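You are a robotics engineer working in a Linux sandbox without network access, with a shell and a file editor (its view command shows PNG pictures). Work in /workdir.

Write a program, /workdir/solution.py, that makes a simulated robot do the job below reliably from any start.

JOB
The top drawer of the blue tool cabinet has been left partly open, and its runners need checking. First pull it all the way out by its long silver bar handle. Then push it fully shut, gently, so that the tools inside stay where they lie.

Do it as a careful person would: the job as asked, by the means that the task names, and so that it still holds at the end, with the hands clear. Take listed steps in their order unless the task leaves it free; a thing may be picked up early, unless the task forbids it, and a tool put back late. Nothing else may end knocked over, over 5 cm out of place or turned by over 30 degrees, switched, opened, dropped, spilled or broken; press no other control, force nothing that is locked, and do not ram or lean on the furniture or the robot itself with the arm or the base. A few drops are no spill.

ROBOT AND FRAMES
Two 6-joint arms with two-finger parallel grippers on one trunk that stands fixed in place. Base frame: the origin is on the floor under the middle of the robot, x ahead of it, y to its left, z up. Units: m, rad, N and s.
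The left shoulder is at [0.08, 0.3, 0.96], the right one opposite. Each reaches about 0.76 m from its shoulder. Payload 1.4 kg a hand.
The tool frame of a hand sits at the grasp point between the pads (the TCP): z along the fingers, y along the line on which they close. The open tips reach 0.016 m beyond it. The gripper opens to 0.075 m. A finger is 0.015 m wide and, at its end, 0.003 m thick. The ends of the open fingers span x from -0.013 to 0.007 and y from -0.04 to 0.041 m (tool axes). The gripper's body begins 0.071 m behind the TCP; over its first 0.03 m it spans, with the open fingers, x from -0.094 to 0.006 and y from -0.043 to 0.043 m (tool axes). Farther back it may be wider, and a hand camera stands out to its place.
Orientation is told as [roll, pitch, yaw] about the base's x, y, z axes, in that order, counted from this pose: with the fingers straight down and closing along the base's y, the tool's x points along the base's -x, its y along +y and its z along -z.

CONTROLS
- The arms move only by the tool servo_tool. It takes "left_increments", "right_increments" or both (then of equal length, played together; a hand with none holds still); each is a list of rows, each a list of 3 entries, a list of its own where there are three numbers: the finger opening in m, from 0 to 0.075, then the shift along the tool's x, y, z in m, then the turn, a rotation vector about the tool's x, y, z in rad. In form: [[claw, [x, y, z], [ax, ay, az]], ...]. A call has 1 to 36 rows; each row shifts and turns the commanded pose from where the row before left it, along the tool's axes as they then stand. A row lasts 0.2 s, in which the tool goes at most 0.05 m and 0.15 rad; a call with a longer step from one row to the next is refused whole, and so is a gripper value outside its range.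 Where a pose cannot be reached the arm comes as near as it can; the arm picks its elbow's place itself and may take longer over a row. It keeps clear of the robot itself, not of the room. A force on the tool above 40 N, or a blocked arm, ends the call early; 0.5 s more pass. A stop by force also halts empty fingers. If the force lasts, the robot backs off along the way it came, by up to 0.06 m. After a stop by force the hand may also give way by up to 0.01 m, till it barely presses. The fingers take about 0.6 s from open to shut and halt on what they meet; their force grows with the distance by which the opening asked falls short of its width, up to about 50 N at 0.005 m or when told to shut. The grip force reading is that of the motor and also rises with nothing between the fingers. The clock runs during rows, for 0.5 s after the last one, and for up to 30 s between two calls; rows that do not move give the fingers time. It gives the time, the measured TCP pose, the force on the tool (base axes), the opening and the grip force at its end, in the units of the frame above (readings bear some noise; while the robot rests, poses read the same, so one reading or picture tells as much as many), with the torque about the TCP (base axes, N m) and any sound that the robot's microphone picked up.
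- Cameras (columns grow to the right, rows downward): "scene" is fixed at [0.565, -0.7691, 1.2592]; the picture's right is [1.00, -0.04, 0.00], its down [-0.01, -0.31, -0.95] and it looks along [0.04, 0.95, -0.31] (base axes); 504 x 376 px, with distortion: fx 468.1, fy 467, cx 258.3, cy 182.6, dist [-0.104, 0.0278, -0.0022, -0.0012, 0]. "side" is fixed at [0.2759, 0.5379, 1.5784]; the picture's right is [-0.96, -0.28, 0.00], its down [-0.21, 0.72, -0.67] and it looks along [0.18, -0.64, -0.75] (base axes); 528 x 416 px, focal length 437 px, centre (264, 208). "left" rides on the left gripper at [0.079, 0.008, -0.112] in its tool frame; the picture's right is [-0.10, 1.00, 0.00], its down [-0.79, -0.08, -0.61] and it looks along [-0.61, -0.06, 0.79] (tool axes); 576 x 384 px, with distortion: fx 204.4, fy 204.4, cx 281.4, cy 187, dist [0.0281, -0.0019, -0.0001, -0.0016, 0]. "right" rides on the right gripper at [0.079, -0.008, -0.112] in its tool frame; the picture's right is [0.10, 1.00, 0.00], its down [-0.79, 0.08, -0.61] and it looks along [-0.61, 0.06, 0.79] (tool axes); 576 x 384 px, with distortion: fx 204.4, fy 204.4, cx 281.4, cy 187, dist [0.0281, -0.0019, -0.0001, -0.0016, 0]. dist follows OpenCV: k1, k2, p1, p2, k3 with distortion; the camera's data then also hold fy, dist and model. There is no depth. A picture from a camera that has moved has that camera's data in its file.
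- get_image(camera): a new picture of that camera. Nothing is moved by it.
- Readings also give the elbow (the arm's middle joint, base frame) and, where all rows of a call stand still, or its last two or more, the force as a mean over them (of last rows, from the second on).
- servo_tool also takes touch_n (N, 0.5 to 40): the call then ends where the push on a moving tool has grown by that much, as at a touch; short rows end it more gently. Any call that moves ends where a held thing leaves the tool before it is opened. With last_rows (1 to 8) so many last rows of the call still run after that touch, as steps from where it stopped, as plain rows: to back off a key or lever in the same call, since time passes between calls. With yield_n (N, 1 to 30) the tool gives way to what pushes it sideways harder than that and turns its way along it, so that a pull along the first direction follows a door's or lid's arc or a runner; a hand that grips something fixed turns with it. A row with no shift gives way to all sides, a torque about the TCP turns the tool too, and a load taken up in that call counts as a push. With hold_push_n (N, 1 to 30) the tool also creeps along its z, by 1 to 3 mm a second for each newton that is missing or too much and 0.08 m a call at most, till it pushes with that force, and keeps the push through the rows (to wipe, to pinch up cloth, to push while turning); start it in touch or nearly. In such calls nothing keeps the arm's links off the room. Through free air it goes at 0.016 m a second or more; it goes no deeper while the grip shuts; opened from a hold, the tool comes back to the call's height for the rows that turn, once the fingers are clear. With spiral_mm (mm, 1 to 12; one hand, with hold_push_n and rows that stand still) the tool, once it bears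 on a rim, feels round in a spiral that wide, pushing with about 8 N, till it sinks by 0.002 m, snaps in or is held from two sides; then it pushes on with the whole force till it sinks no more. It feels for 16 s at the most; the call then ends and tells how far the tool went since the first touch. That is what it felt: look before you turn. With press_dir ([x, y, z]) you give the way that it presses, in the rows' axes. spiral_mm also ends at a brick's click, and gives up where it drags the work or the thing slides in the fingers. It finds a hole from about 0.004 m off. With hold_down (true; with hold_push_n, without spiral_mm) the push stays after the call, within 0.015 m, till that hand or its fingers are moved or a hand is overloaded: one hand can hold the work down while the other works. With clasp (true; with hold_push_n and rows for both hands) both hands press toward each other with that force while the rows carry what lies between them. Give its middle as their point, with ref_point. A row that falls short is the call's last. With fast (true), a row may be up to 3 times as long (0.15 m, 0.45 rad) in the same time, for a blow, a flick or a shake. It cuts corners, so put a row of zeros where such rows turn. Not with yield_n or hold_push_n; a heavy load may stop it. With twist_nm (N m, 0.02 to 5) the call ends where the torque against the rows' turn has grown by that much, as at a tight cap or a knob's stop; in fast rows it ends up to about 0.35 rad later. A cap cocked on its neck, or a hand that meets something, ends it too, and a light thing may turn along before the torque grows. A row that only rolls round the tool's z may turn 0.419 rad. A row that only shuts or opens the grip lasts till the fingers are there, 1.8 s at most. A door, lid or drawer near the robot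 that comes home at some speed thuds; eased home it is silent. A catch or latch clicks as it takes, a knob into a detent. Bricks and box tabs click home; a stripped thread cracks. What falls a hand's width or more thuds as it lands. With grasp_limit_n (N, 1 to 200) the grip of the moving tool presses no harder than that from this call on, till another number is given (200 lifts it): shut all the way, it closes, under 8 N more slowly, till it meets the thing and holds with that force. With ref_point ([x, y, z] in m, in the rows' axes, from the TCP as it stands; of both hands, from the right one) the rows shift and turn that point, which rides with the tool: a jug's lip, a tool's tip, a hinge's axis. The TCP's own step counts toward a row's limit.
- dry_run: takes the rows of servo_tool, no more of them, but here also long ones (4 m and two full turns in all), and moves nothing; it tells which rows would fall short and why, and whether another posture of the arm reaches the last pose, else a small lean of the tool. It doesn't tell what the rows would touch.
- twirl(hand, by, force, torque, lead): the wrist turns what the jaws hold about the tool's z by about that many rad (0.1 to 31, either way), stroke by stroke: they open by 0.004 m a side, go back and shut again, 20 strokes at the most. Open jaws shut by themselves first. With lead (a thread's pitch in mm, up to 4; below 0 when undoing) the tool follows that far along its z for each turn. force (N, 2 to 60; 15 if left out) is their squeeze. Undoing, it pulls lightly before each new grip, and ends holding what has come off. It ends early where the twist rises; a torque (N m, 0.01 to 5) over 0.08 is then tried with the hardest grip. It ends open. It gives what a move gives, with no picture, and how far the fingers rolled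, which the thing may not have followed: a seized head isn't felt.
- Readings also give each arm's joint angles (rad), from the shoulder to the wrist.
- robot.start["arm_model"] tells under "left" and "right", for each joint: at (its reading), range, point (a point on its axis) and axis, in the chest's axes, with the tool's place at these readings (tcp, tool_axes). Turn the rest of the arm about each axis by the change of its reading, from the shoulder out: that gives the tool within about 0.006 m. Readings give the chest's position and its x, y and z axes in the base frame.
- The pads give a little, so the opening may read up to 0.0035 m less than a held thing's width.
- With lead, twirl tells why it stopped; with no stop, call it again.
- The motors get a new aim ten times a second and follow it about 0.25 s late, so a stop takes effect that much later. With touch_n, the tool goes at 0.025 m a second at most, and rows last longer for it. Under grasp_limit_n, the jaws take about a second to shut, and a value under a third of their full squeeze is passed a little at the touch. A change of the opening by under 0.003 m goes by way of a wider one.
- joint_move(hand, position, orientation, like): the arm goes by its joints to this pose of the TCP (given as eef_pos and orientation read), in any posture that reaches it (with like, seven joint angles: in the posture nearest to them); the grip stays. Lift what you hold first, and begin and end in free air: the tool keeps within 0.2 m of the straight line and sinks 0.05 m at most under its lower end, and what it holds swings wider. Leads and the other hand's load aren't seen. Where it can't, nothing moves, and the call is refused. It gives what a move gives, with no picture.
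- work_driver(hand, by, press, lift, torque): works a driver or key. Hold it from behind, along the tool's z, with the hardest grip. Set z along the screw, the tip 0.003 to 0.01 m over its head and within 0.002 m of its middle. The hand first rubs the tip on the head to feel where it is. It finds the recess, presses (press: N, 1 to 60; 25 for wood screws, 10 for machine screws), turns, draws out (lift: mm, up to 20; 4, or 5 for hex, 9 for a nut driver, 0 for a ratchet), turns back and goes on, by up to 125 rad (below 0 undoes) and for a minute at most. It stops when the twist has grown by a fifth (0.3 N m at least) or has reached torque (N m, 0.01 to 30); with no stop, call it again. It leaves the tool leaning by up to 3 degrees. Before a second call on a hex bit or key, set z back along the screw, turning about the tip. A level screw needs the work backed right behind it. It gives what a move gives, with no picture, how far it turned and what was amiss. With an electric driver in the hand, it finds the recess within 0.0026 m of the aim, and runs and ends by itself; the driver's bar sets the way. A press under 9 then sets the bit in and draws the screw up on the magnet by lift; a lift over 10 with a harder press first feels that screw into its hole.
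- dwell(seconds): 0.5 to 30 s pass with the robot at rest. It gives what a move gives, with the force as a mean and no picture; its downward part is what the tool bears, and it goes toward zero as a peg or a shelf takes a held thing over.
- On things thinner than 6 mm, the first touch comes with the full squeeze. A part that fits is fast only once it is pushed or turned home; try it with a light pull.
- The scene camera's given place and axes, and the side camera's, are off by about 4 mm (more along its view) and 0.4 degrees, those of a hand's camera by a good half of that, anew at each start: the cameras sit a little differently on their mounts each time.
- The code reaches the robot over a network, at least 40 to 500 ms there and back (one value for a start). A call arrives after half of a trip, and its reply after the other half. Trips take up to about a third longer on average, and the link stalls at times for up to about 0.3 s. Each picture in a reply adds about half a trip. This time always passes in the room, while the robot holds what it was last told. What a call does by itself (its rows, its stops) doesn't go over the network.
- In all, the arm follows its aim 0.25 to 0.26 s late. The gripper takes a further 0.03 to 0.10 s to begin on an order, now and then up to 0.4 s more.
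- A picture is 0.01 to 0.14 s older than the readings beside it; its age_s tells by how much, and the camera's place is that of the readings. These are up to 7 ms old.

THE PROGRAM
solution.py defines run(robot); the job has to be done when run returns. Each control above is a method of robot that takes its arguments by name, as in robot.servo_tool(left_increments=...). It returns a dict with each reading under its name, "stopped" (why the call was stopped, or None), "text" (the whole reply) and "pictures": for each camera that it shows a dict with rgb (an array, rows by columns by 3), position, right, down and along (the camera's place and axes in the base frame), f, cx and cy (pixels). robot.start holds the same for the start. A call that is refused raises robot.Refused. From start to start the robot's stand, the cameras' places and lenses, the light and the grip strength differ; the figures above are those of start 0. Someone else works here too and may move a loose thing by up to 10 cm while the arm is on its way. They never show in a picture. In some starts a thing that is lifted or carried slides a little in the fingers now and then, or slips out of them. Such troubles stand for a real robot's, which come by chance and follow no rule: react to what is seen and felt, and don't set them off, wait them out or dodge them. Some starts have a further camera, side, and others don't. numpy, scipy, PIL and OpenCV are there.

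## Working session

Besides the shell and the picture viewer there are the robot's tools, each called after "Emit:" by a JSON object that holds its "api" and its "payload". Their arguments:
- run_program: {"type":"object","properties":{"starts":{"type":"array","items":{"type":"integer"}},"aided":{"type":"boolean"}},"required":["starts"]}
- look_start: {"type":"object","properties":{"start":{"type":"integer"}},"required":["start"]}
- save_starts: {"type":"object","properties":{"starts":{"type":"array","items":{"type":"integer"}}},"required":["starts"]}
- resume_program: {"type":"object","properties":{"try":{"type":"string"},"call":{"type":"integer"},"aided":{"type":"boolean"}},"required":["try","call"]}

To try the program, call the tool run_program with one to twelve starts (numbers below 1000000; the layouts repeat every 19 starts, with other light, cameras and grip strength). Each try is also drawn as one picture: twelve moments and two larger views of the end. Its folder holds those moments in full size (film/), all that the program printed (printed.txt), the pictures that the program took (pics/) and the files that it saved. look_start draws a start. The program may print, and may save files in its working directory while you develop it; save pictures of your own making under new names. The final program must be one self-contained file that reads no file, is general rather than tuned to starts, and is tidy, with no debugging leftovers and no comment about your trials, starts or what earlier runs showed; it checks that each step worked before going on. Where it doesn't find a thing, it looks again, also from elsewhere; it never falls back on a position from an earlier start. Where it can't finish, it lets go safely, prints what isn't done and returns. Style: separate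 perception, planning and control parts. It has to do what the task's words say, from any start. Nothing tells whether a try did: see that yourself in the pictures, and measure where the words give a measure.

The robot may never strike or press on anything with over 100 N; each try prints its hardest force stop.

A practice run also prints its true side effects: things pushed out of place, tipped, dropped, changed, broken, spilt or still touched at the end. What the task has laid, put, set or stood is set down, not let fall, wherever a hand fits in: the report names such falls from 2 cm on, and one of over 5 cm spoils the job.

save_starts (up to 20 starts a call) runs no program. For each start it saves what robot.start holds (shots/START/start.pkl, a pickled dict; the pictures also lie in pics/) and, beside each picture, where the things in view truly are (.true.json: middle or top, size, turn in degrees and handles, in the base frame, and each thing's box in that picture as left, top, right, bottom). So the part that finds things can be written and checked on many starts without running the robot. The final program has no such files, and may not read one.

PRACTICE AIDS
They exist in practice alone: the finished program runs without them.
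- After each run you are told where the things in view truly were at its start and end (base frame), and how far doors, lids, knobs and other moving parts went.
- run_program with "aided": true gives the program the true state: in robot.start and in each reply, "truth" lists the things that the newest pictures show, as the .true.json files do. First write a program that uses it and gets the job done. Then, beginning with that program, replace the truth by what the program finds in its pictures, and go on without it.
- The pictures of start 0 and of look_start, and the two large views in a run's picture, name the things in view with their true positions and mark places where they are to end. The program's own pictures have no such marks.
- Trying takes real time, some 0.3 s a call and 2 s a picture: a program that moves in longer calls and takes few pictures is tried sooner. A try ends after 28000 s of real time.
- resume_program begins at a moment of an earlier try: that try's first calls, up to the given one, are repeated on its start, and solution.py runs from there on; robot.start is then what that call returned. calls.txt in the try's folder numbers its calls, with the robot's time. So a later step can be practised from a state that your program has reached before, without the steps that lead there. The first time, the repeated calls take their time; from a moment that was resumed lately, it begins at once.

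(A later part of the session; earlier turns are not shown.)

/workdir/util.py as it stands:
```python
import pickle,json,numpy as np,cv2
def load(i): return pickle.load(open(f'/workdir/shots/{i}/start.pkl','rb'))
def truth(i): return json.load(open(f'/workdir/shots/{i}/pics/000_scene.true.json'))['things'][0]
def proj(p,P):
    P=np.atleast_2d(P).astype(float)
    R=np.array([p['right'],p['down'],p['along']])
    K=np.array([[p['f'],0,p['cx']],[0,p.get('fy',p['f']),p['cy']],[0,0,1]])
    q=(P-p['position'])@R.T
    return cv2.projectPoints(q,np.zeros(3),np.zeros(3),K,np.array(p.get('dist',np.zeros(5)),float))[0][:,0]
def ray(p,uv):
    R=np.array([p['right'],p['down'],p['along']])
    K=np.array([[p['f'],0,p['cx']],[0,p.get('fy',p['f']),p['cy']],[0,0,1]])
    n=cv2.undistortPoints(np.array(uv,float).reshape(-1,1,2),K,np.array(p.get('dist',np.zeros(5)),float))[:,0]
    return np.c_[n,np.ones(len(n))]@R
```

View /workdir/pics/z.png

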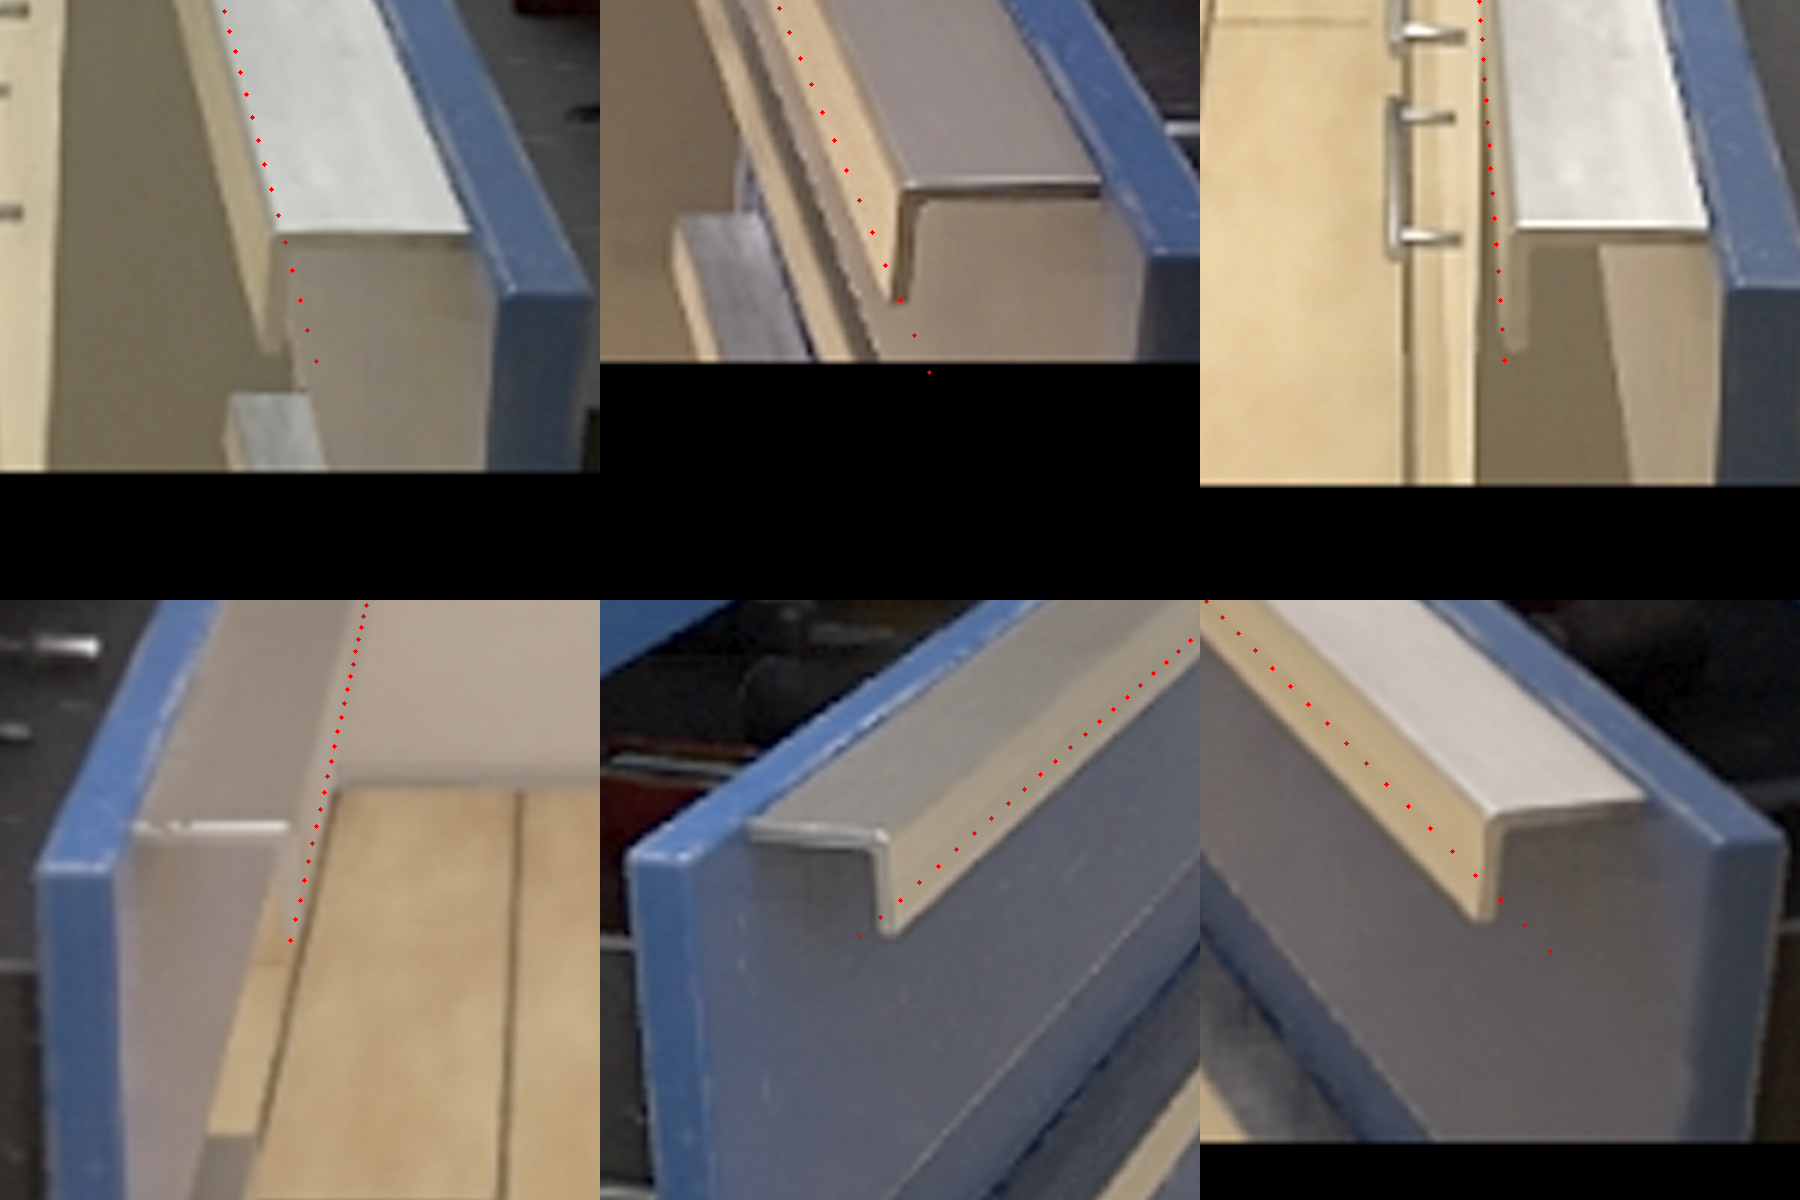

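```bash
cd /workdir; cat > kin.py <<'E'
import numpy as np
from scipy.spatial.transform import Rotation as Rot
from scipy.optimize import least_squares
from util import *
class Kin:
    def __init__(s,m,chest=(0,0,0.96)):
        k=[0,1,3,4,5,6]
        s.at=np.array(m['at'])[k]; s.rng=np.array(m['range'])[k]; s.pt=np.array(m['point'])[k]+chest
        s.ax=np.array(m['axis'])[k]; s.ax/=np.linalg.norm(s.ax,axis=1)[:,None]
        s.tcp=np.array(m['tcp'])+chest; s.R=Rot.from_matrix(np.array(m['tool_axes']).T).as_matrix()
    def fk(s,q,pts=False):
        R=np.eye(3);t=np.zeros(3);P=[]
        for a,p,d in zip(s.ax,s.pt,q-s.at):
            P.append(R@p+t)
            r=Rot.from_rotvec(a*d).as_matrix()
            t=t+R@(p-r@p);R=R@r
        if pts: return np.array(P)
        return R@s.tcp+t,R@s.R
    def ik(s,p,R,q0):
        def f(q):
            a,b=s.fk(q); return np.r_[a-p,0.2*Rot.from_matrix(b@R.T).as_rotvec()]
        r=least_squares(f,np.clip(q0,s.rng[:,0]+1e-3,s.rng[:,1]-1e-3),bounds=(s.rng[:,0],s.rng[:,1]))
        return r.x,np.linalg.norm(r.fun)
def hand(pitch,yaw,side):
    z=np.array([np.cos(pitch)*np.cos(yaw),np.cos(pitch)*np.sin(yaw),-np.sin(pitch)])
    x=side*np.array([-np.sin(yaw),np.cos(yaw),0])
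    return np.c_[x,np.cross(z,x),z]
if __name__=='__main__':
    np.set_printoptions(precision=2,suppress=True,linewidth=150)
    K=Kin(load(0)['arm_model']['left'])
    for pitch in (0,5,10,15):
      for side in (-1,):
       for yaw in (0,-20):
        for y in (-0.1,-0.05,0,0.05,0.1,0.15):
            q=np.array([0.4,1.0,1.6,-0.5,1.5,side*1.57]);o=''
            for x in (0.80,0.77,0.74,0.71,0.66,0.6,0.5,0.45,0.41,0.38,0.35,0.32):
                best=None
                for sg in (1,-1):
                    q0=q.copy();q0[5]=sg*1.57
                    r=K.ik(np.array([x,y,0.912]),hand(np.radians(pitch),np.radians(yaw),side),q0)
                    if best is None or r[1]<best[1]: best=r
                q,e=best
                m=np.minimum(q-K.rng[:,0],K.rng[:,1]-q)
                o+=f' {m.min():.2f}j{m.argmin()+1}' if e<1e-3 else '   --- '
            print(pitch,side,yaw,f'{y:5.2f}',o)
E
python3 kin.py
```

```text
0 -1 0 -0.10    ---    ---    ---  0.49j6 0.49j6 0.49j6 0.33j4 0.24j4 0.18j4 0.14j4 0.11j4 0.09j4
0 -1 0 -0.05    ---    ---  0.49j6 0.49j6 0.49j6 0.44j4 0.21j4 0.12j4 0.05j4 0.01j4   ---    --- 
0 -1 0  0.00    ---  0.49j6 0.49j6 0.49j6 0.49j6 0.35j4 0.11j4 0.00j4   ---    ---    ---    --- 
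0 -1 0  0.05    ---  0.49j6 0.49j6 0.49j6 0.43j4 0.26j4 0.01j4   ---    ---    ---    ---    --- 
0 -1 0  0.10  0.49j6 0.49j6 0.49j6 0.49j6 0.37j4 0.20j4   ---    ---    ---    ---    ---    --- 
0 -1 0  0.15  0.49j6 0.49j6 0.49j6 0.49j4 0.33j4 0.15j4   ---    ---    ---    ---    ---    --- 
0 -1 -20 -0.10    ---    ---    ---  0.49j6 0.49j6 0.49j6 0.26j4 0.15j4 0.08j4 0.03j4   ---    --- 
0 -1 -20 -0.05    ---    ---  0.49j6 0.49j6 0.49j6 0.41j4 0.15j4 0.04j4   ---    ---    ---    --- 
0 -1 -20  0.00    ---  0.47j3 0.49j6 0.49j6 0.49j6 0.33j4 0.06j4   ---    ---    ---    ---    --- 
0 -1 -20  0.05    ---  0.49j6 0.49j6 0.49j6 0.45j4 0.26j4   ---    ---    ---    ---    ---    --- 
0 -1 -20  0.10  0.31j3 0.49j6 0.49j6 0.49j6 0.40j4 0.22j4   ---    ---    ---    ---    ---    --- 
0 -1 -20  0.15  0.49j6 0.49j6 0.49j6 0.49j6 0.37j4 0.19j4   ---    ---    ---    ---    ---    --- 
5 -1 0 -0.10    ---    ---    ---  0.42j6 0.42j6 0.41j6 0.38j6 0.35j6 0.32j6 0.29j6 0.24j6 0.17j6
5 -1 0 -0.05    ---    ---  0.44j6 0.43j6 0.43j6 0.42j6 0.39j6 0.35j4 0.31j4 0.31j4 0.28j6 0.21j6
5 -1 0  0.00    ---  0.45j6 0.45j6 0.44j6 0.44j6 0.43j6 0.30j4 0.22j4 0.17j4 0.15j4 0.15j4 0.19j4
5 -1 0  0.05  0.21j3 0.46j6 0.45j6 0.45j6 0.45j6 0.42j4 0.20j4 0.10j4 0.03j4 0.00j4   ---  0.00j4
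5 -1 0  0.10  0.46j6 0.46j6 0.46j6 0.46j6 0.46j6 0.36j4 0.11j4 0.00j4   ---    ---    ---    --- 
5 -1 0  0.15  0.47j6 0.47j6 0.47j6 0.47j6 0.47j6 0.30j4 0.03j4   ---    ---    ---    ---    --- 
5 -1 -20 -0.10    ---    ---    ---  0.47j6 0.47j6 0.46j6 0.41j4 0.32j4 0.26j4 0.23j4 0.20j4 0.18j4
5 -1 -20 -0.05    ---    ---  0.48j6 0.48j6 0.48j6 0.47j6 0.31j4 0.21j4 0.14j4 0.10j4 0.06j4 0.03j4
5 -1 -20  0.00    ---  0.49j3 0.49j6 0.49j6 0.48j6 0.47j4 0.22j4 0.11j4 0.03j4   ---    ---    --- 
5 -1 -20  0.05    ---  0.50j6 0.50j6 0.49j6 0.49j6 0.41j4 0.15j4 0.02j4   ---    ---    ---    --- 
5 -1 -20  0.10  0.35j3 0.50j6 0.50j6 0.50j6 0.50j6 0.37j4 0.09j4   ---    ---    ---    ---    --- 
5 -1 -20  0.15  0.51j6 0.51j6 0.51j6 0.51j6 0.51j6 0.34j4 0.06j4   ---    ---    ---    ---    --- 
10 -1 0 -0.10    ---    ---    ---  0.36j6 0.35j6 0.33j6 0.27j6 0.22j6 0.17j6 0.11j6 0.03j6   --- 
10 -1 0 -0.05    ---    ---  0.39j6 0.38j6 0.37j6 0.35j6 0.30j6 0.26j6 0.21j6 0.16j6 0.09j6   --- 
10 -1 0  0.00    ---  0.41j6 0.40j6 0.40j6 0.39j6 0.37j6 0.33j6 0.29j6 0.25j6 0.21j6 0.15j6 0.06j6
10 -1 0  0.05    ---  0.42j6 0.42j6 0.42j6 0.41j6 0.39j6 0.36j6 0.33j4 0.29j4 0.26j6 0.21j6 0.13j6
10 -1 0  0.10  0.44j6 0.44j6 0.44j6 0.43j6 0.43j6 0.42j6 0.31j4 0.22j4 0.16j4 0.12j4 0.10j3 0.03j3
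10 -1 0  0.15  0.46j6 0.45j6 0.45j6 0.45j6 0.45j6 0.44j6 0.24j4 0.12j4 0.03j4   ---    ---    --- 
10 -1 -20 -0.10    ---    ---    ---  0.46j6 0.45j6 0.44j6 0.41j6 0.39j6 0.37j6 0.35j6 0.33j6 0.30j6
10 -1 -20 -0.05    ---    ---  0.47j6 0.47j6 0.46j6 0.45j6 0.43j6 0.40j4 0.34j4 0.31j4 0.28j4 0.27j4
10 -1 -20  0.00    ---  0.42j3 0.49j6 0.48j6 0.48j6 0.47j6 0.40j4 0.30j4 0.23j4 0.19j4 0.15j4 0.13j4
10 -1 -20  0.05    ---  0.50j6 0.50j6 0.50j6 0.49j6 0.49j6 0.33j4 0.22j4 0.14j4 0.08j4 0.02j4   --- 
10 -1 -20  0.10  0.21j3   ---    ---    ---    ---    ---    ---  0.16j4 0.06j4   ---    ---    --- 
10 -1 -20  0.15  0.50j3 0.53j6 0.53j6 0.53j6 0.53j6 0.50j4 0.25j4 0.12j4 0.00j4   ---    ---    --- 
15 -1 0 -0.10    ---    ---    ---  0.30j6 0.28j6 0.25j6 0.17j6 0.11j6 0.04j6   ---    ---    --- 
15 -1 0 -0.05    ---    ---  0.34j6 0.33j6 0.31j6 0.28j6 0.21j6 0.16j6 0.09j6 0.03j6   ---    --- 
15 -1 0  0.00    ---  0.32j3 0.36j6 0.35j6 0.34j6 0.32j6 0.26j6 0.21j6 0.15j6 0.09j6 0.02j6   --- 
15 -1 0  0.05    ---  0.39j6 0.39j6 0.38j6 0.37j6 0.35j6 0.30j6 0.26j6 0.21j6 0.17j6 0.10j6 0.00j6
15 -1 0  0.10  0.42j6 0.42j6 0.41j6 0.41j6 0.40j6 0.38j6 0.35j6 0.31j6 0.28j6 0.20j3 0.13j3 0.07j3
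15 -1 0  0.15  0.44j6 0.44j6 0.44j6 0.43j6 0.43j6 0.42j6 0.39j6 0.31j3 0.17j3 0.07j3   ---    --- 
15 -1 -20 -0.10    ---    ---    ---  0.44j6 0.43j6 0.41j6 0.37j6 0.34j6 0.31j6 0.28j6 0.25j6 0.21j6
15 -1 -20 -0.05    ---    ---  0.47j6 0.46j6 0.45j6 0.43j6 0.40j6 0.37j6 0.34j6 0.32j6 0.28j6 0.24j6
15 -1 -20  0.00    ---    ---  0.49j6 0.48j6 0.47j6 0.46j6 0.43j6 0.40j6 0.38j6 0.35j6 0.32j6 0.26j3
15 -1 -20  0.05    ---  0.51j6 0.51j6 0.50j6 0.50j6 0.48j6 0.46j6 0.42j4 0.35j3 0.26j3 0.17j3 0.09j3
15 -1 -20  0.10    ---  0.53j6 0.53j6 0.53j6 0.52j6 0.51j6 0.46j4 0.37j4 0.25j3 0.14j3 0.04j3   --- 
15 -1 -20  0.15  0.32j3 0.56j6 0.55j6 0.55j6 0.55j6 0.55j6 0.44j4 0.34j3 0.18j3 0.06j3   ---    --- 
```

```bash
cd /workdir; cat > lib0.py <<'E'
import numpy as np, pickle
from scipy.spatial.transform import Rotation as Rot, Slerp
np.set_printoptions(precision=4,suppress=True,linewidth=170)
R0=np.diag([-1.,1,-1])
def pose(r,h): return np.array(r[h+'_eef_pos'],float),Rot.from_euler('xyz',r[h+'_orientation']).as_matrix()@R0
def hand(pitch,yaw,side):
    pitch,yaw=np.radians([pitch,yaw])
    z=np.array([np.cos(pitch)*np.cos(yaw),np.cos(pitch)*np.sin(yaw),-np.sin(pitch)])
    x=side*np.array([-np.sin(yaw),np.cos(yaw),0])
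    return np.c_[x,np.cross(z,x),z]
def tilt(pitch,yaw=0):
    return Rot.from_euler('xyz',[0,-pitch,yaw],degrees=True).as_matrix()@R0
def rows(p0,Ra,p1,Rb,claw,step=0.03,turn=0.12,n=None):
    rv=Rot.from_matrix(Ra.T@Rb).as_rotvec()
    if n is None: n=int(max(1,np.ceil(np.linalg.norm(p1-p0)/step),np.ceil(np.linalg.norm(rv)/turn)))
    out=[];R=Ra
    for i in range(n):
        out.append([claw,(R.T@(p1-p0)/n).tolist(),(rv/n).tolist()]);R=R@Rot.from_rotvec(rv/n).as_matrix()
    return out
class B:
    def __init__(s,robot): s.robot=robot;s.r=robot.start;s.log=[]
    def show(s,tag,h,tgt=None):
        r=s.r;p,R=pose(r,h)
        t=[x['now'] for x in r.get('truth',[]) if 'now' in x] if isinstance(r.get('truth'),list) else r.get('truth')
        e='' if tgt is None else f'err {p-tgt[0]} {np.degrees(Rot.from_matrix(R@tgt[1].T).as_rotvec()).round(1)}'
        print(f"{tag} t={r['t']} p={p} F={r[h+'_contact_force']} w={r[h+'_grip_width']} ff={r[h+'_finger_force']} q={r[h+'_joint angles']} stop={r['stopped']} {e} now={t} pics={list(r.get('pictures',{}))}")
    def go(s,h,p1,Rb,claw,tag='',step=0.03,n=None,**k):
        p1=np.array(p1,float);p0,Ra=pose(s.r,h)
        s.r=s.robot.servo_tool(**{h+'_increments':rows(p0,Ra,p1,Rb,claw,step,n=n)},**k)
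        s.show(tag,h,(p1,Rb));return s.r
    def shot(s,tag,cams):
        d={'tag':tag,'r':{k:v for k,v in s.r.items() if k!='pictures'},'pics':{}}
        for c in cams:
            try: r=s.robot.get_image(camera=c)
            except s.robot.Refused: continue
            d['pics'][c]=r['pictures'][c]; d['truth']=r.get('truth',d.get('truth'))
        s.log.append(d);pickle.dump(s.log,open('log.pkl','wb'))
        print('shot',tag,d.get('truth'))
E
cat lib0.py > solution.py; cat >> solution.py <<'E'
def run(robot):
    b=B(robot)
    print(robot.start['truth'])
    H=np.array([x for x in robot.start['truth'] if 'handles' in x][0]['handles'][0])
    b.go('right',[0.45,-0.35,1.15],tilt(20),0.075,'right up')
    print(b.r['text'])
    b.go('left',[0.45,0.1,1.15],tilt(20),0.075,'left up')
    b.shot('high',['left','right','scene'])
    G=hand(8,0,-1);y=0.02
    p0,Ra=pose(b.r,'left')
    print(robot.dry_run(left_increments=rows(p0,Ra,np.array([H[0]-0.15,y,1.0]),G,0.075))['text'])
    b.go('left',[H[0]-0.15,y,1.0],G,0.075,'turn')
    b.shot('turned',['left','right','scene'])
    b.go('left',[H[0]-0.15,y,H[2]],G,0.075,'down')
    b.go('left',[H[0]-0.15,y,H[2]],G,0.075,'again')
    b.go('left',[H[0]-0.15,y,H[2]],G,0.075,'again')
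    b.shot('pre15',['left','right','scene'])
    b.go('left',[H[0]-0.06,y,H[2]],G,0.075,'near')
    b.shot('pre6',['left','right','scene'])
    b.go('left',[H[0]+0.005,y,H[2]],G,0.075,'in',step=0.01)
    b.shot('in',['left','right','scene','side'])
    b.r=robot.servo_tool(left_increments=[[0,[0,0,0],[0,0,0]]]*2);b.show('shut','left');print(b.r['text'])
    b.shot('shut',['left','right','scene','side'])
    for i in range(7):
        p,R=pose(b.r,'left')
        b.go('left',p+[-0.04,0,0],R,0,'pull',step=0.005)
        b.shot('pull',['scene'])
    b.shot('out',['left','right','scene','side'])
E
```

```text
(no output)
```

Emit:
{"api": "run_program", "payload": {"starts": [0], "aided": true}}

```text
start 0: the program ran to its end; ended at 48 s after 48 calls; force stops 0; side effects: cabinet drawer5 is still touched; picture: runs/002_start0/film.png
truly, at the start (base frame, m): top tool cabinet drawer middle [0.802, -0.1, 0.852], slid to 0.08 (shut 0.0, open 0.375)
truly, at the end (base frame, m): top tool cabinet drawer middle [0.533, -0.1, 0.852], slid to 0.349 (shut 0.0, open 0.375); hex key set middle [0.55, -0.04, 0.833], turned 175.0 degrees; stubby screwdriver middle [0.54, -0.13, 0.835], turned -175.0 degrees; pliers middle [0.579, 0.088, 0.827], turned -178.0 degrees; flat screwdriver middle [0.6, -0.31, 0.834], turned -178.0 degrees; nut driver middle [0.6, -0.22, 0.834], turned 178.0 degrees; hex key middle [0.7, -0.08, 0.821], turned 100.0 degrees
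truly, parts that move: top tool cabinet drawer slides from 0 (shut) to 375 (open) mm: 80 at the start, 76.9 to 349 on the way, 349 at the end; kitchen scale tare button slides from 0 (shut) to 2 (open) mm: -0 at the start, -0 to -0 on the way, -0 at the end; second tool cabinet drawer slides from 0 (shut) to 375 (open) mm: 0 at the start, 0 to 0 on the way, 0 at the end; third tool cabinet drawer slides from 0 (shut) to 375 (open) mm: 0 at the start, 0 to 0 on the way, 0 at the end
0.3489] pics=[]
shot pull [{'name': 'top tool cabinet drawer', 'centre': [0.533, -0.1, 0.852], 'handles': [[0.377, -0.1, 0.912]], 'moves': 'slides', 'axis': [-1.0, 0.0, 0.0], 'now': 0.3489, 'shut_open': [0.0, 0.375]}, {'name': 'hex key set', 'centre': [0.55, -0.04, 0.833], 'size': [0.105, 0.036, 0.028], 'yaw': 175.0, 'tilt': 0, 'foot_top_z': [0.819, 0.847]}, {'name': 'stubby screwdriver', 'centre': [0.54, -0.13, 0.835], 'size': [0.095, 0.036, 0.033], 'yaw': -175.0, 'tilt': 0, 'foot_top_z': [0.819, 0.852], 'handles': [[0.566, -0.128, 0.835]]}, {'name': 'pliers', 'centre': [0.579, 0.088, 0.827], 'size': [0.173, 0.04, 0.016], 'yaw': -178.0, 'tilt': 1, 'foot_top_z': [0.817, 0.836], 'handles': [[0.62, 0.081, 0.826]]}, {'name': 'flat screwdriver', 'centre': [0.6, -0.31, 0.834], 'size': [0.214, 0.034, 0.031], 'yaw': -178.0, 'tilt': 0, 'foot_top_z': [0.819, 0.85], 'handles': [[0.66, -0.308, 0.834]]}, {'name': 'nut driver', 'centre': [0.6, -0.22, 0.834], 'size': [0.229, 0.034, 0.03], 'yaw': 178.0, 'tilt': 0, 'foot_top_z': [0.819, 0.849], 'handles': [[0.668, -0.222, 0.834]]}, {'name': 'hex key', 'centre': [0.7, -0.08, 0.821], 'size': [0.095, 0.036, 0.005], 'yaw': 100.0, 'tilt': 0, 'foot_top_z': [0.819, 0.824], 'handles': [[0.717, -0.087, 0.821]]}]
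shot out [{'name': 'top tool cabinet drawer', 'centre': [0.533, -0.1, 0.852], 'handles': [[0.377, -0.1, 0.912]], 'moves': 'slides', 'axis': [-1.0, 0.0, 0.0], 'now': 0.3489, 'shut_open': [0.0, 0.375]}, {'name': 'hex key set', 'centre': [0.55, -0.04, 0.833], 'size': [0.105, 0.036, 0.028], 'yaw': 175.0, 'tilt': 0, 'foot_top_z': [0.819, 0.847]}, {'name': 'stubby screwdriver', 'centre': [0.54, -0.13, 0.835], 'size': [0.095, 0.036, 0.033], 'yaw': -175.0, 'tilt': 0, 'foot_top_z': [0.819, 0.852], 'handles': [[0.566, -0.128, 0.835]]}, {'name': 'pliers', 'centre': [0.579, 0.088, 0.827], 'size': [0.173, 0.04, 0.016], 'yaw': -178.0, 'tilt': 1, 'foot_top_z': [0.817, 0.836], 'handles': [[0.619, 0.081, 0.826]]}, {'name': 'flat screwdriver', 'centre': [0.6, -0.31, 0.834], 'size': [0.214, 0.034, 0.031], 'yaw': -178.0, 'tilt': 0, 'foot_top_z': [0.819, 0.85], 'handles': [[0.66, -0.308, 0.834]]}, {'name': 'nut driver', 'centre': [0.6, -0.22, 0.834], 'size': [0.229, 0.034, 0.03], 'yaw': 178.0, 'tilt': 0, 'foot_top_z': [0.819, 0.849], 'handles': [[0.668, -0.222, 0.834]]}, {'name': 'hex key', 'centre': [0.7, -0.08, 0.821], 'size': [0.095, 0.036, 0.005], 'yaw': 100.0, 'tilt': 0, 'foot_top_z': [0.819, 0.824], 'handles': [[0.717, -0.087, 0.821]]}]
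```

```bash
cd /workdir; ls runs/002_start0 runs/002_start0/*/ | head -100; grep -v '^shot' runs/002_start0/printed.txt | cut -c1-330; cat runs/002_start0/calls.txt | cut -c1-200 | head -20
```

```text
runs/002_start0:
calls.txt
film
film.png
log.pkl
pics
printed.txt
solution.py

runs/002_start0/film/:
00_0s.png
01_6s.png
02_11s.png
03_16s.png
04_19s.png
05_25s.png
06_29s.png
07_35s.png
08_38s.png
09_43s.png
10_46s.png
11_48s.png

runs/002_start0/pics/:
000_left.json
000_left.png
000_right.json
000_right.png
000_scene.json
000_scene.png
000_side.json
000_side.png
003_left.json
003_left.png
004_right.json
004_right.png
006_scene.json
006_scene.png
009_left.json
009_left.png
010_right.json
010_right.png
012_scene.json
012_scene.png
016_left.json
016_left.png
017_right.json
017_right.png
018_scene.json
018_scene.png
020_left.json
020_left.png
021_right.json
021_right.png
022_scene.json
022_scene.png
024_left.json
024_left.png
025_right.json
025_right.png
026_scene.json
026_scene.png
027_side.json
027_side.png
029_left.json
029_left.png
030_right.json
030_right.png
031_scene.json
031_scene.png
032_side.json
032_side.png
034_scene.json
034_scene.png
036_scene.json
036_scene.png
038_scene.json
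038_scene.png
040_scene.json
040_scene.png
042_scene.json
042_scene.png
044_scene.json
044_scene.png
046_scene.json
046_scene.png
047_left.json
047_left.png
048_right.json
048_right.png
049_scene.json
049_scene.png
050_side.json
050_side.png
[{'name': 'top tool cabinet drawer', 'centre': [0.802, -0.1, 0.852], 'handles': [[0.646, -0.1, 0.912]], 'moves': 'slides', 'axis': [-1.0, 0.0, 0.0], 'now': 0.08, 'shut_open': [0.0, 0.375]}]
right up t=2.1 p=[ 0.4309 -0.3315  1.0632] F=[-9.5, 1.3, -6.5] w=0.075 ff=0.1 q=[-0.082, 0.435, 0.0, 0.935, 1.538, 1.553, -0.08] stop=None err [-0.0191  0.0185 -0.0868] [-0.1  6.6 -0. ] now=[0.08] pics=[]
t: 2.1
left_eef_pos: [0.3993, 0.299, 0.8847]
left_orientation: [-0.007, -0.009, -0.006]
left_contact_force: [0.5, 0.3, 0.8]
left_torque: [-0.02, -0.02, 0.01]
left_grip_width: 0.0749
left_finger_force: 0.1
left_joint angles: [0.0, 0.468, 0.0, 1.627, 1.04, 1.564, -0.003]
left_elbow: [0.1997, 0.2985, 1.197]
right_eef_pos: [0.4309, -0.3315, 1.0632]
right_orientation: [-0.002, -0.234, 0.0]
right_contact_force: [-9.5, 1.3, -6.5]
right_torque: [-0.01, -0.07, -0.05]
right_grip_width: 0.075
right_finger_force: 0.1
right_joint angles: [-0.082, 0.435, 0.0, 0.935, 1.538, 1.553, -0.08]
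right_elbow: [0.1915, -0.3104, 1.2005]
right hand out of reach, approached as far as the arm can: row 7 (row 7: joint 4 at its end (1 is at the shoulder); short by 0.008 m and 0.0 rad)
right joints allow a turn about the tool's z of: [2.269, -1.92]
chest position: [-0.0001, 0.0001, 0.96]
chest axes: [[1.0, 0.0, 0.0], [0.0, 1.0, 0.0], [0.0, 0.0, 1.0]]
left up t=4.5 p=[0.4372 0.1744 1.0488] F=[-0.6, 0.1, -1.0] w=0.0749 ff=0.1 q=[0.314, 0.506, 0.0, 0.89, 1.496, 1.634, 0.307] stop=None err [-0.0128  0.0744 -0.1012] [-0.9  5.3 -0.2] now=[0.08] pics=[]
every row is in reach
turn t=10.0 p=[0.4867 0.0261 0.9943] F=[-0.9, 2.1, 1.4] w=0.0749 ff=0.0 q=[0.717, 0.278, 0.0, 2.279, -0.747, 2.272, 1.707] stop=None err [-0.0093  0.0061 -0.0057] [ 1.1  2.4 -0.3] now=[0.08, -0.0] pics=[]
down t=12.7 p=[0.4968 0.0179 0.9107] F=[-4.4, 2.6, 4.6] w=0.0749 ff=0.1 q=[0.719, 0.635, 0.0, 2.286, -1.168, 2.283, 1.698] stop=None err [ 0.0008 -0.0021 -0.0013] [-0.5 -0.1  0.1] now=[0.08, -0.0, 0.0] pics=[]
again t=13.6 p=[0.4973 0.0186 0.9109] F=[0.3, -1.6, -0.9] w=0.0749 ff=0.1 q=[0.717, 0.634, 0.0, 2.286, -1.166, 2.283, 1.695] stop=None err [ 0.0013 -0.0014 -0.0011] [-0.2 -0.1  0.1] now=[0.08, -0.0, 0.0] pics=[]
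again t=14.6 p=[0.4957 0.0201 0.9092] F=[2.8, -2.4, -2.8] w=0.0749 ff=0.1 q=[0.717, 0.63, 0.0, 2.295, -1.164, 2.283, 1.691] stop=None err [-0.0003  0.0001 -0.0028] [0.2 0.2 0.1] now=[0.08, -0.0, 0.0] pics=[]
near t=17.5 p=[0.5826 0.0207 0.9238] F=[-4.4, 3.0, 2.8] w=0.0749 ff=0.1 q=[0.583, 0.75, 0.0, 1.97, -1.004, 2.152, 1.66] stop=None err [-0.0034  0.0007  0.0118] [-0.5 -1.   0.2] now=[0.08, -0.0, 0.0, 0.0] pics=[]
in t=20.9 p=[0.6498 0.0185 0.9129] F=[-10.2, 4.2, 3.3] w=0.0748 ff=0.0 q=[0.51, 0.925, 0.0, 1.644, -0.85, 2.077, 1.648] stop=None err [-0.0012 -0.0015  0.0009] [-0.2 -0.5  0.1] now=[0.0778, -0.0, 0.0, 0.0] pics=[]
shut t=24.2 p=[0.6545 0.0161 0.9337] F=[-4.6, 2.4, 0.9] w=0.0266 ff=50.3 q=[0.508, 0.923, 0.0, 1.627, -0.897, 2.068, 1.676] stop=None  now=[0.0769, -0.0, 0.0, 0.0] pics=[]
t: 24.2
left_eef_pos: [0.6545, 0.0161, 0.9337]
left_orientation: [-1.497, 0.065, 1.567]
left_contact_force: [-4.6, 2.4, 0.9]
left_mean force: [-5.56, 2.41, 1.19]
left_torque: [-0.39, -1.02, -0.13]
left_grip_width: 0.0266
left_finger_force: 50.3
left_joint angles: [0.508, 0.923, 0.0, 1.627, -0.897, 2.068, 1.676]
left_elbow: [0.2606, 0.1868, 1.1189]
right_eef_pos: [0.4313, -0.332, 1.0643]
right_orientation: [-0.002, -0.237, -0.002]
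right_contact_force: [-3.6, 0.1, -2.5]
right_mean force: [-3.26, 0.61, -2.28]
right_torque: [-0.04, -0.03, -0.04]
right_grip_width: 0.075
right_finger_force: 0.1
right_joint angles: [-0.084, 0.435, 0.0, 0.93, 1.539, 1.553, -0.08]
right_elbow: [0.1933, -0.3094, 1.1974]
left joints allow a turn about the tool's z of: [3.665, -0.349]
chest position: [-0.0002, 0.0001, 0.96]
chest axes: [[1.0, 0.0, 0.0001], [0.0, 1.0, -0.0001], [-0.0001, 0.0001, 1.0]]
pull t=28.5 p=[0.6199 0.0141 0.935 ] F=[9.8, -6.8, -1.6] w=0.0259 ff=50.4 q=[0.546, 0.852, 0.0, 1.796, -1.007, 2.1, 1.679] stop=None err [ 0.0054 -0.002   0.0013] [-0.5 -0.7 -0.3] now=[0.11, -0.0, 0.0, 0.0] pics=[]
pull t=31.5 p=[0.5798 0.0143 0.9347] F=[9.6, -6.6, -7.1] w=0.0259 ff=49.5 q=[0.593, 0.768, 0.0, 1.974, -1.096, 2.149, 1.688] stop=None err [-0.0001  0.0002 -0.0003] [-0.1  0.1 -0. ] now=[0.15, -0.0, 0.0, 0.0] pics=[]
pull t=34.5 p=[0.5404 0.0143 0.9339] F=[6.1, -4.8, -4.5] w=0.0263 ff=49.8 q=[0.649, 0.689, 0.0, 2.133, -1.157, 2.199, 1.702] stop=None err [ 0.0006  0.     -0.0008] [ 0.   0.7 -0.1] now=[0.1897, -0.0, 0.0] pics=[]
pull t=37.5 p=[0.5004 0.0131 0.9338] F=[8.0, -4.5, -3.2] w=0.0268 ff=50.1 q=[0.716, 0.613, 0.0, 2.276, -1.199, 2.258, 1.724] stop=None err [ 0.     -0.0012 -0.0001] [-0.2  0.9 -0.4] now=[0.229, -0.0, 0.0] pics=[]
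pull t=40.4 p=[0.4608 0.0124 0.9331] F=[7.2, -5.1, -5.8] w=0.0271 ff=49.3 q=[0.792, 0.543, 0.0, 2.403, -1.23, 2.33, 1.752] stop=None err [ 0.0004 -0.0007 -0.0007] [-0.2  0.8 -0.2] now=[0.2683, -0.0] pics=[]
pull t=43.2 p=[0.4194 0.012  0.9325] F=[5.0, -2.9, -6.1] w=0.0277 ff=49.5 q=[0.887, 0.475, 0.0, 2.519, -1.243, 2.421, 1.792] stop=None err [-0.0014 -0.0004 -0.0006] [-0.2  0.8 -0.1] now=[0.3093, -0.0] pics=[]
pull t=46.0 p=[0.3797 0.0112 0.9315] F=[5.1, -1.7, -4.9] w=0.0275 ff=50.0 q=[0.995, 0.41, 0.0, 2.613, -1.227, 2.524, 1.847] stop=None err [ 0.0003 -0.0008 -0.001 ] [-0.2  0.7 -0.1] now=[0.3489] pics=[]
1 2.1 s servo_tool
2 4.5 s servo_tool
3 4.8 s get_image
4 5.2 s get_image
5 5.6 s get_image
6 6.0 s dry_run
7 10.0 s servo_tool
8 10.3 s get_image
9 10.7 s get_image
10 11.1 s get_image
11 12.7 s servo_tool
12 13.6 s servo_tool
13 14.6 s servo_tool
14 14.9 s get_image
15 15.3 s get_image
16 15.7 s get_image
17 17.5 s servo_tool
18 17.7 s get_image
19 18.1 s get_image
20 18.6 s get_image
```

View /workdir/runs/002_start0/film.png

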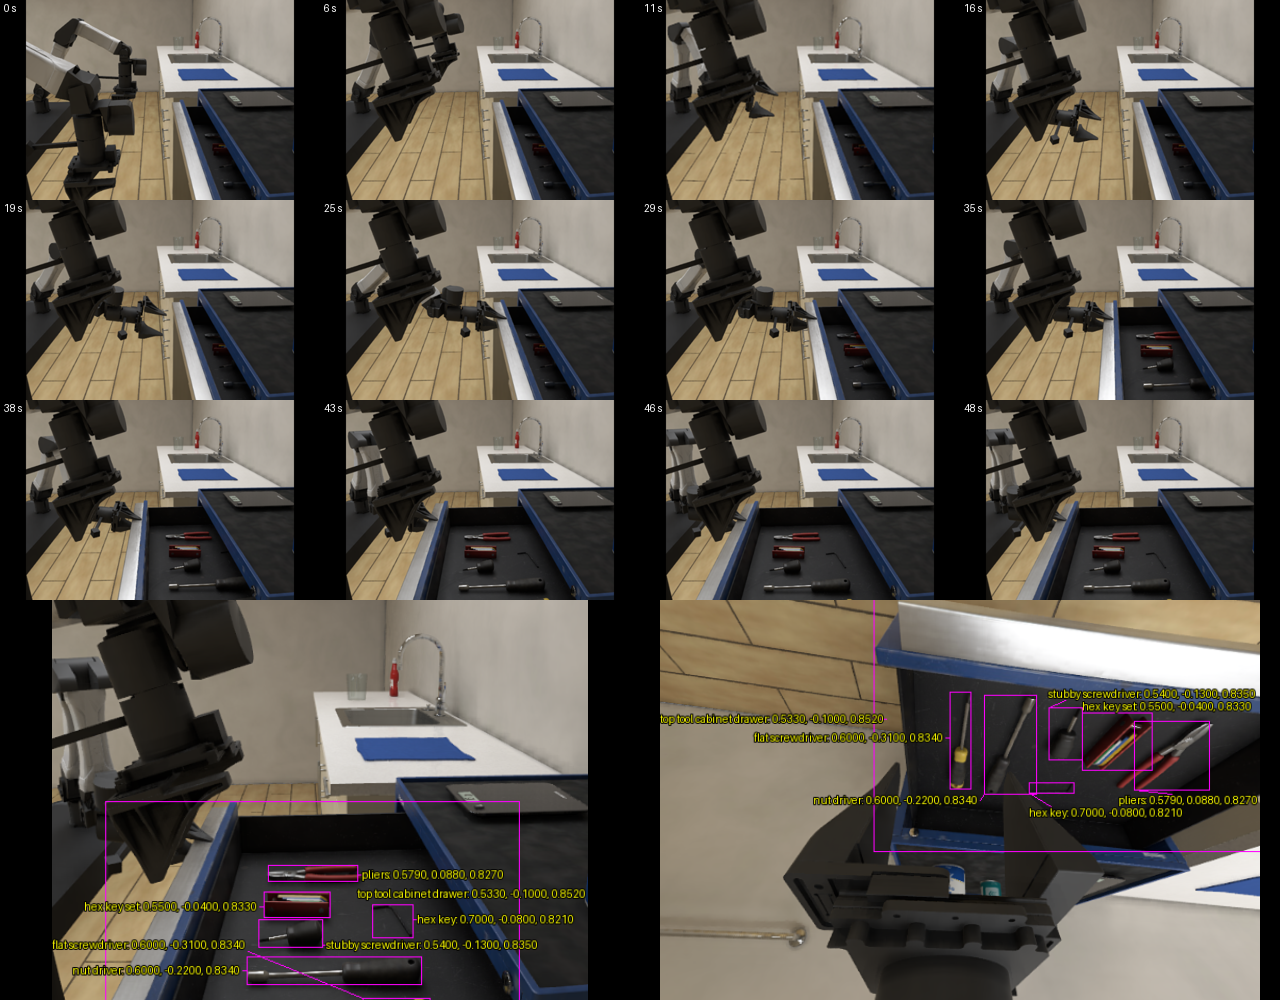

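```bash
cd /workdir; cat > sheet.py <<'E'
import sys,cv2,numpy as np
def sheet(files,out,cols=3,size=(576,384),gamma=0.8):
    L=[]
    for f in files:
        im=cv2.imread(f) if isinstance(f,str) else f
        im=cv2.resize(im,size,interpolation=cv2.INTER_AREA if im.shape[1]>size[0] else cv2.INTER_CUBIC)
        im=(255*(im/255.)**gamma).astype(np.uint8)
        if isinstance(f,str): cv2.putText(im,'/'.join(x for x in f.split('/')[1:] if x!='pics'),(4,14),0,0.45,(0,0,255),1)
        L.append(im)
    while len(L)%cols: L.append(np.zeros_like(L[0]))
    cv2.imwrite(out,np.vstack([np.hstack(L[i:i+cols]) for i in range(0,len(L),cols)]))
if __name__=='__main__': sheet(sys.argv[2:],'pics/s.png',int(sys.argv[1]))
E
d=runs/002_start0/pics; python3 sheet.py 3 $d/00[3-9]_left.png $d/004_right.png $d/0[1-4]*_left.png $d/025_right.png $d/026_scene.png $d/027_side.png $d/050_side.png
```

```text
(no output)
```

View /workdir/pics/s.png

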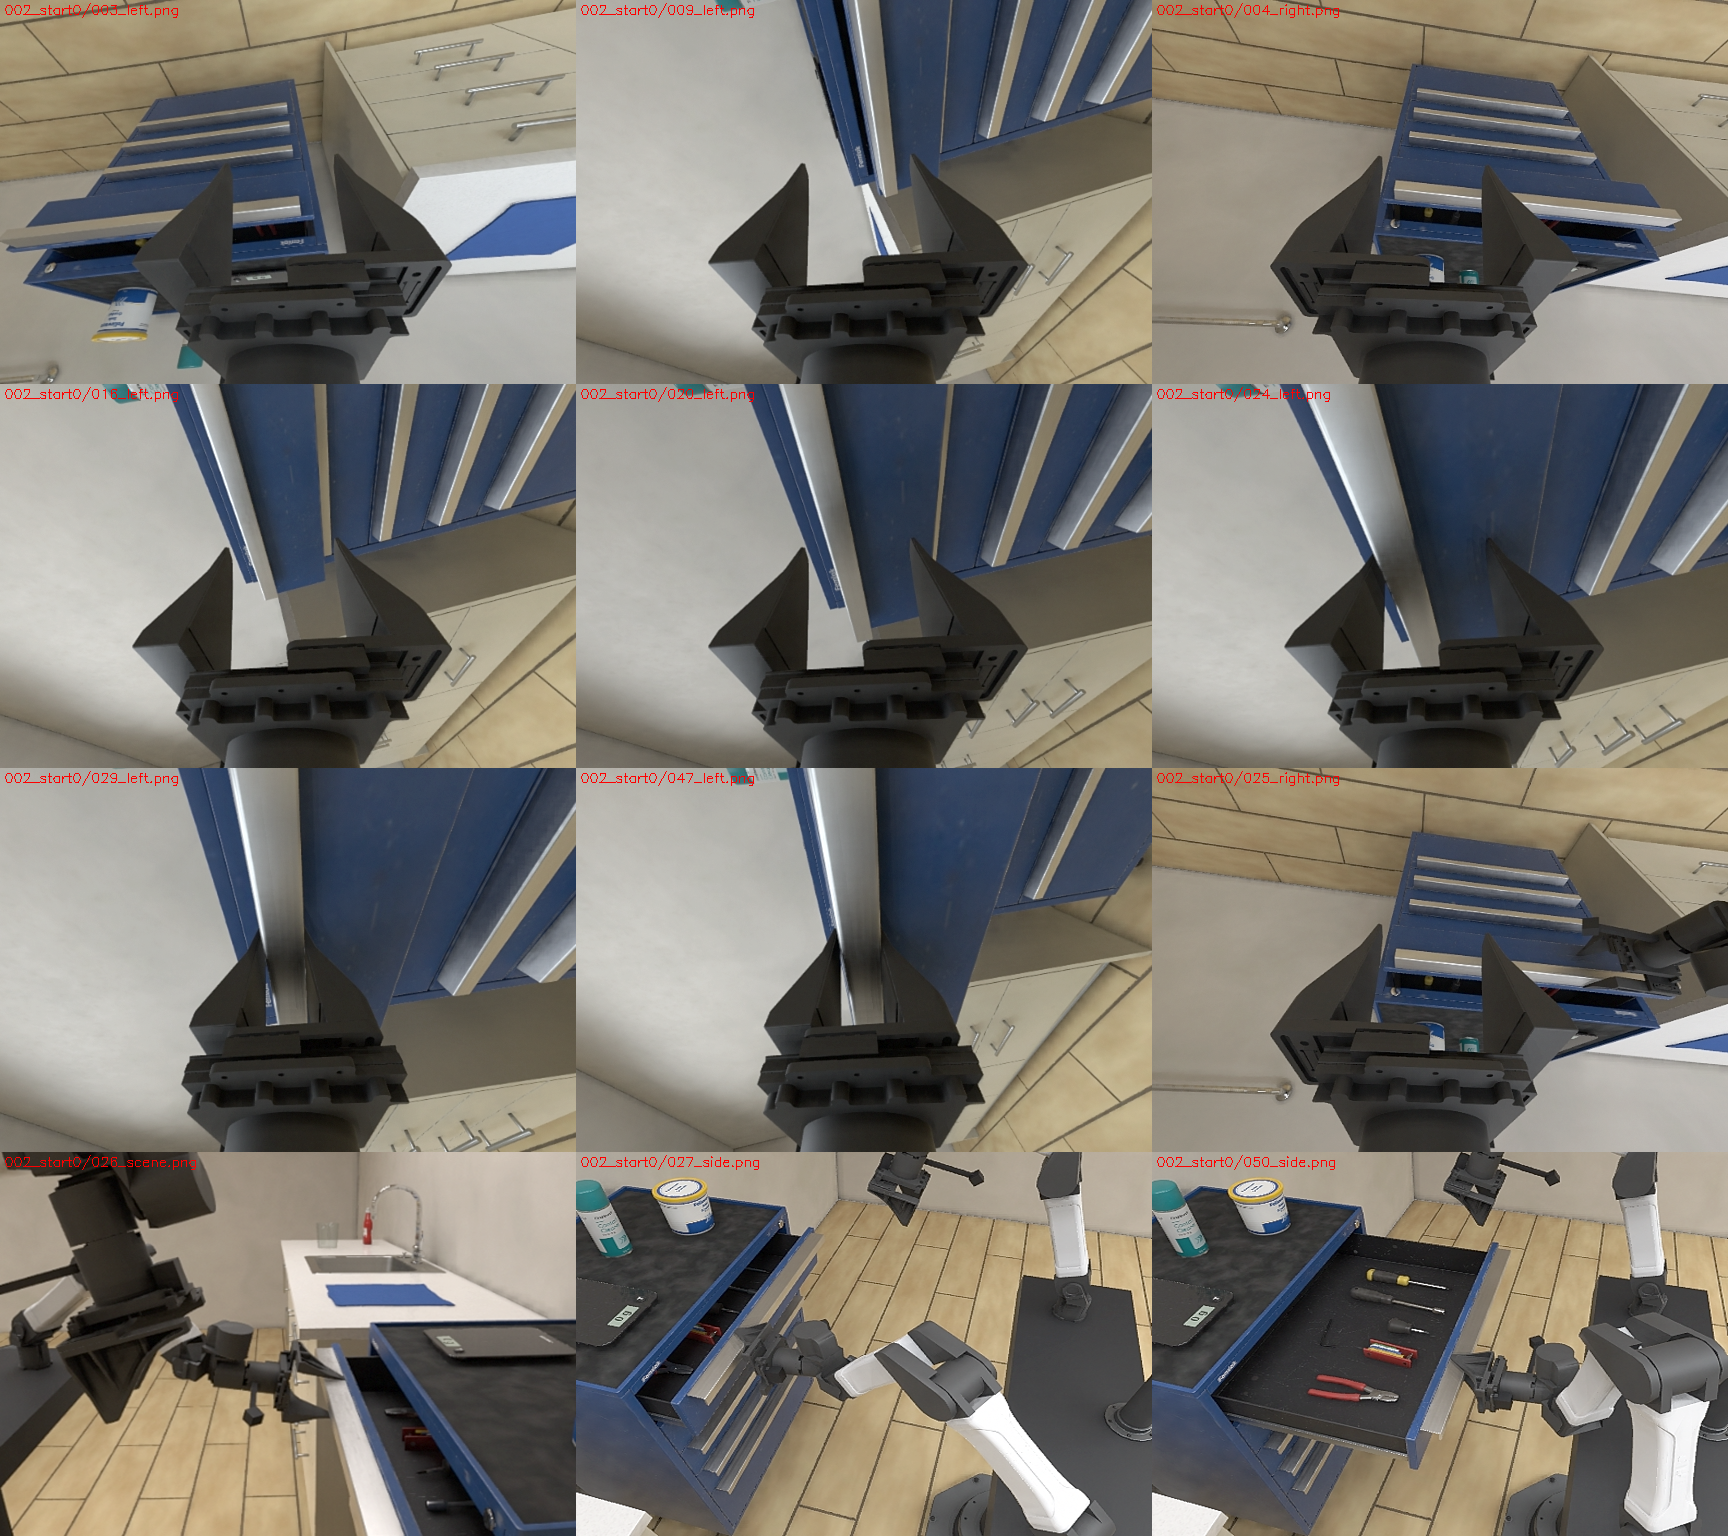

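```bash
cd /workdir; sed -i "s/print('shot',tag,d.get('truth'))/pass/" lib0.py; cat lib0.py > solution.py; cat >> solution.py <<'E'
def both(b,pl,Rl,pr,Rr,claw):
    n=1
    for h,p,R in (('left',pl,Rl),('right',pr,Rr)):
        n=max(n,len(rows(*pose(b.r,h),np.array(p),R,claw)))
    b.r=b.robot.servo_tool(left_increments=rows(*pose(b.r,'left'),np.array(pl),Rl,claw,n=n),right_increments=rows(*pose(b.r,'right'),np.array(pr),Rr,claw,n=n))
    b.show('both','left',(np.array(pl),Rl));b.show('both','right',(np.array(pr),Rr))
    extra(b)
def extra(b):
    for l in b.r['text'].split('\n'):
        if not l.startswith(('t:','left_','right_','chest','left joints allow','right joints allow')): print('    >>',l)
def run(robot):
    b=B(robot)
    H=np.array([x for x in robot.start['truth'] if 'handles' in x][0]['handles'][0])
    for t,z in ((25,1.0),(33,1.03),(42,1.08)):
        both(b,[0.40,H[1]+0.17,z],tilt(t,-15),[0.40,H[1]-0.17,z],tilt(t,15),0.0)
        b.shot(f'survey{t}',['left','right'])
    b.go('right',[0.36,-0.42,1.08],tilt(42,20),0.075,'park');extra(b)
    G=hand(7,0,-1);y=0.02
    b.go('left',[H[0]-0.15,y,H[2]+0.02],G,0.075,'turn');extra(b)
    b.go('left',[H[0]-0.04,y,H[2]+0.015],G,0.075,'near',step=0.015)
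    b.shot('pre',['left'])
    b.go('left',[H[0]+0.005,y,H[2]+0.02],G,0.075,'in',step=0.007)
    b.shot('in',['left','scene'])
    Z=[0,[0,0,0],[0,0,0]]
    b.r=robot.servo_tool(left_increments=[Z]*2);b.show('shut','left');extra(b)
    b.shot('shut',['left'])
    def slide(d,n,tag,**k):
        p,R=pose(b.r,'left')
        b.go('left',p+[d,0,0],R,0,tag,n=n,**k);extra(b)
    slide(-0.14,28,'pull',touch_n=15)
    slide(-0.14,28,'pull',touch_n=15)
    for i in range(8):
        slide(-0.008,4,'pull small')
        if b.r['left_contact_force'][0]>28 or b.r['stopped']: break
    b.r=robot.servo_tool(left_increments=[Z]*4);b.show('still','left');extra(b)
    b.shot('out',['left','right','scene','side'])
    slide(0.02,8,'relax')
    slide(0.17,34,'push',touch_n=15)
    slide(0.16,32,'push',touch_n=15)
    for i in range(14):
        slide(0.008,4,'push small')
        if b.r['left_contact_force'][0]<-28 or b.r['stopped']: break
    b.shot('home',['left','right','scene','side'])
    Z[0]=0.06
    b.r=robot.servo_tool(left_increments=[Z]*4);b.show('open','left');extra(b)
    p,R=pose(b.r,'left')
    b.go('left',p+[-0.15,0,0],R,0.06,'back',step=0.015)
    b.shot('back',['left','scene','side'])
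    for t,z in ((33,1.03),):
        both(b,[0.40,H[1]+0.17,z],tilt(t,-15),[0.40,H[1]-0.17,z],tilt(t,15),0.0)
        b.shot(f'survey{t}',['left','right'])
E
```

```text
(no output)
```

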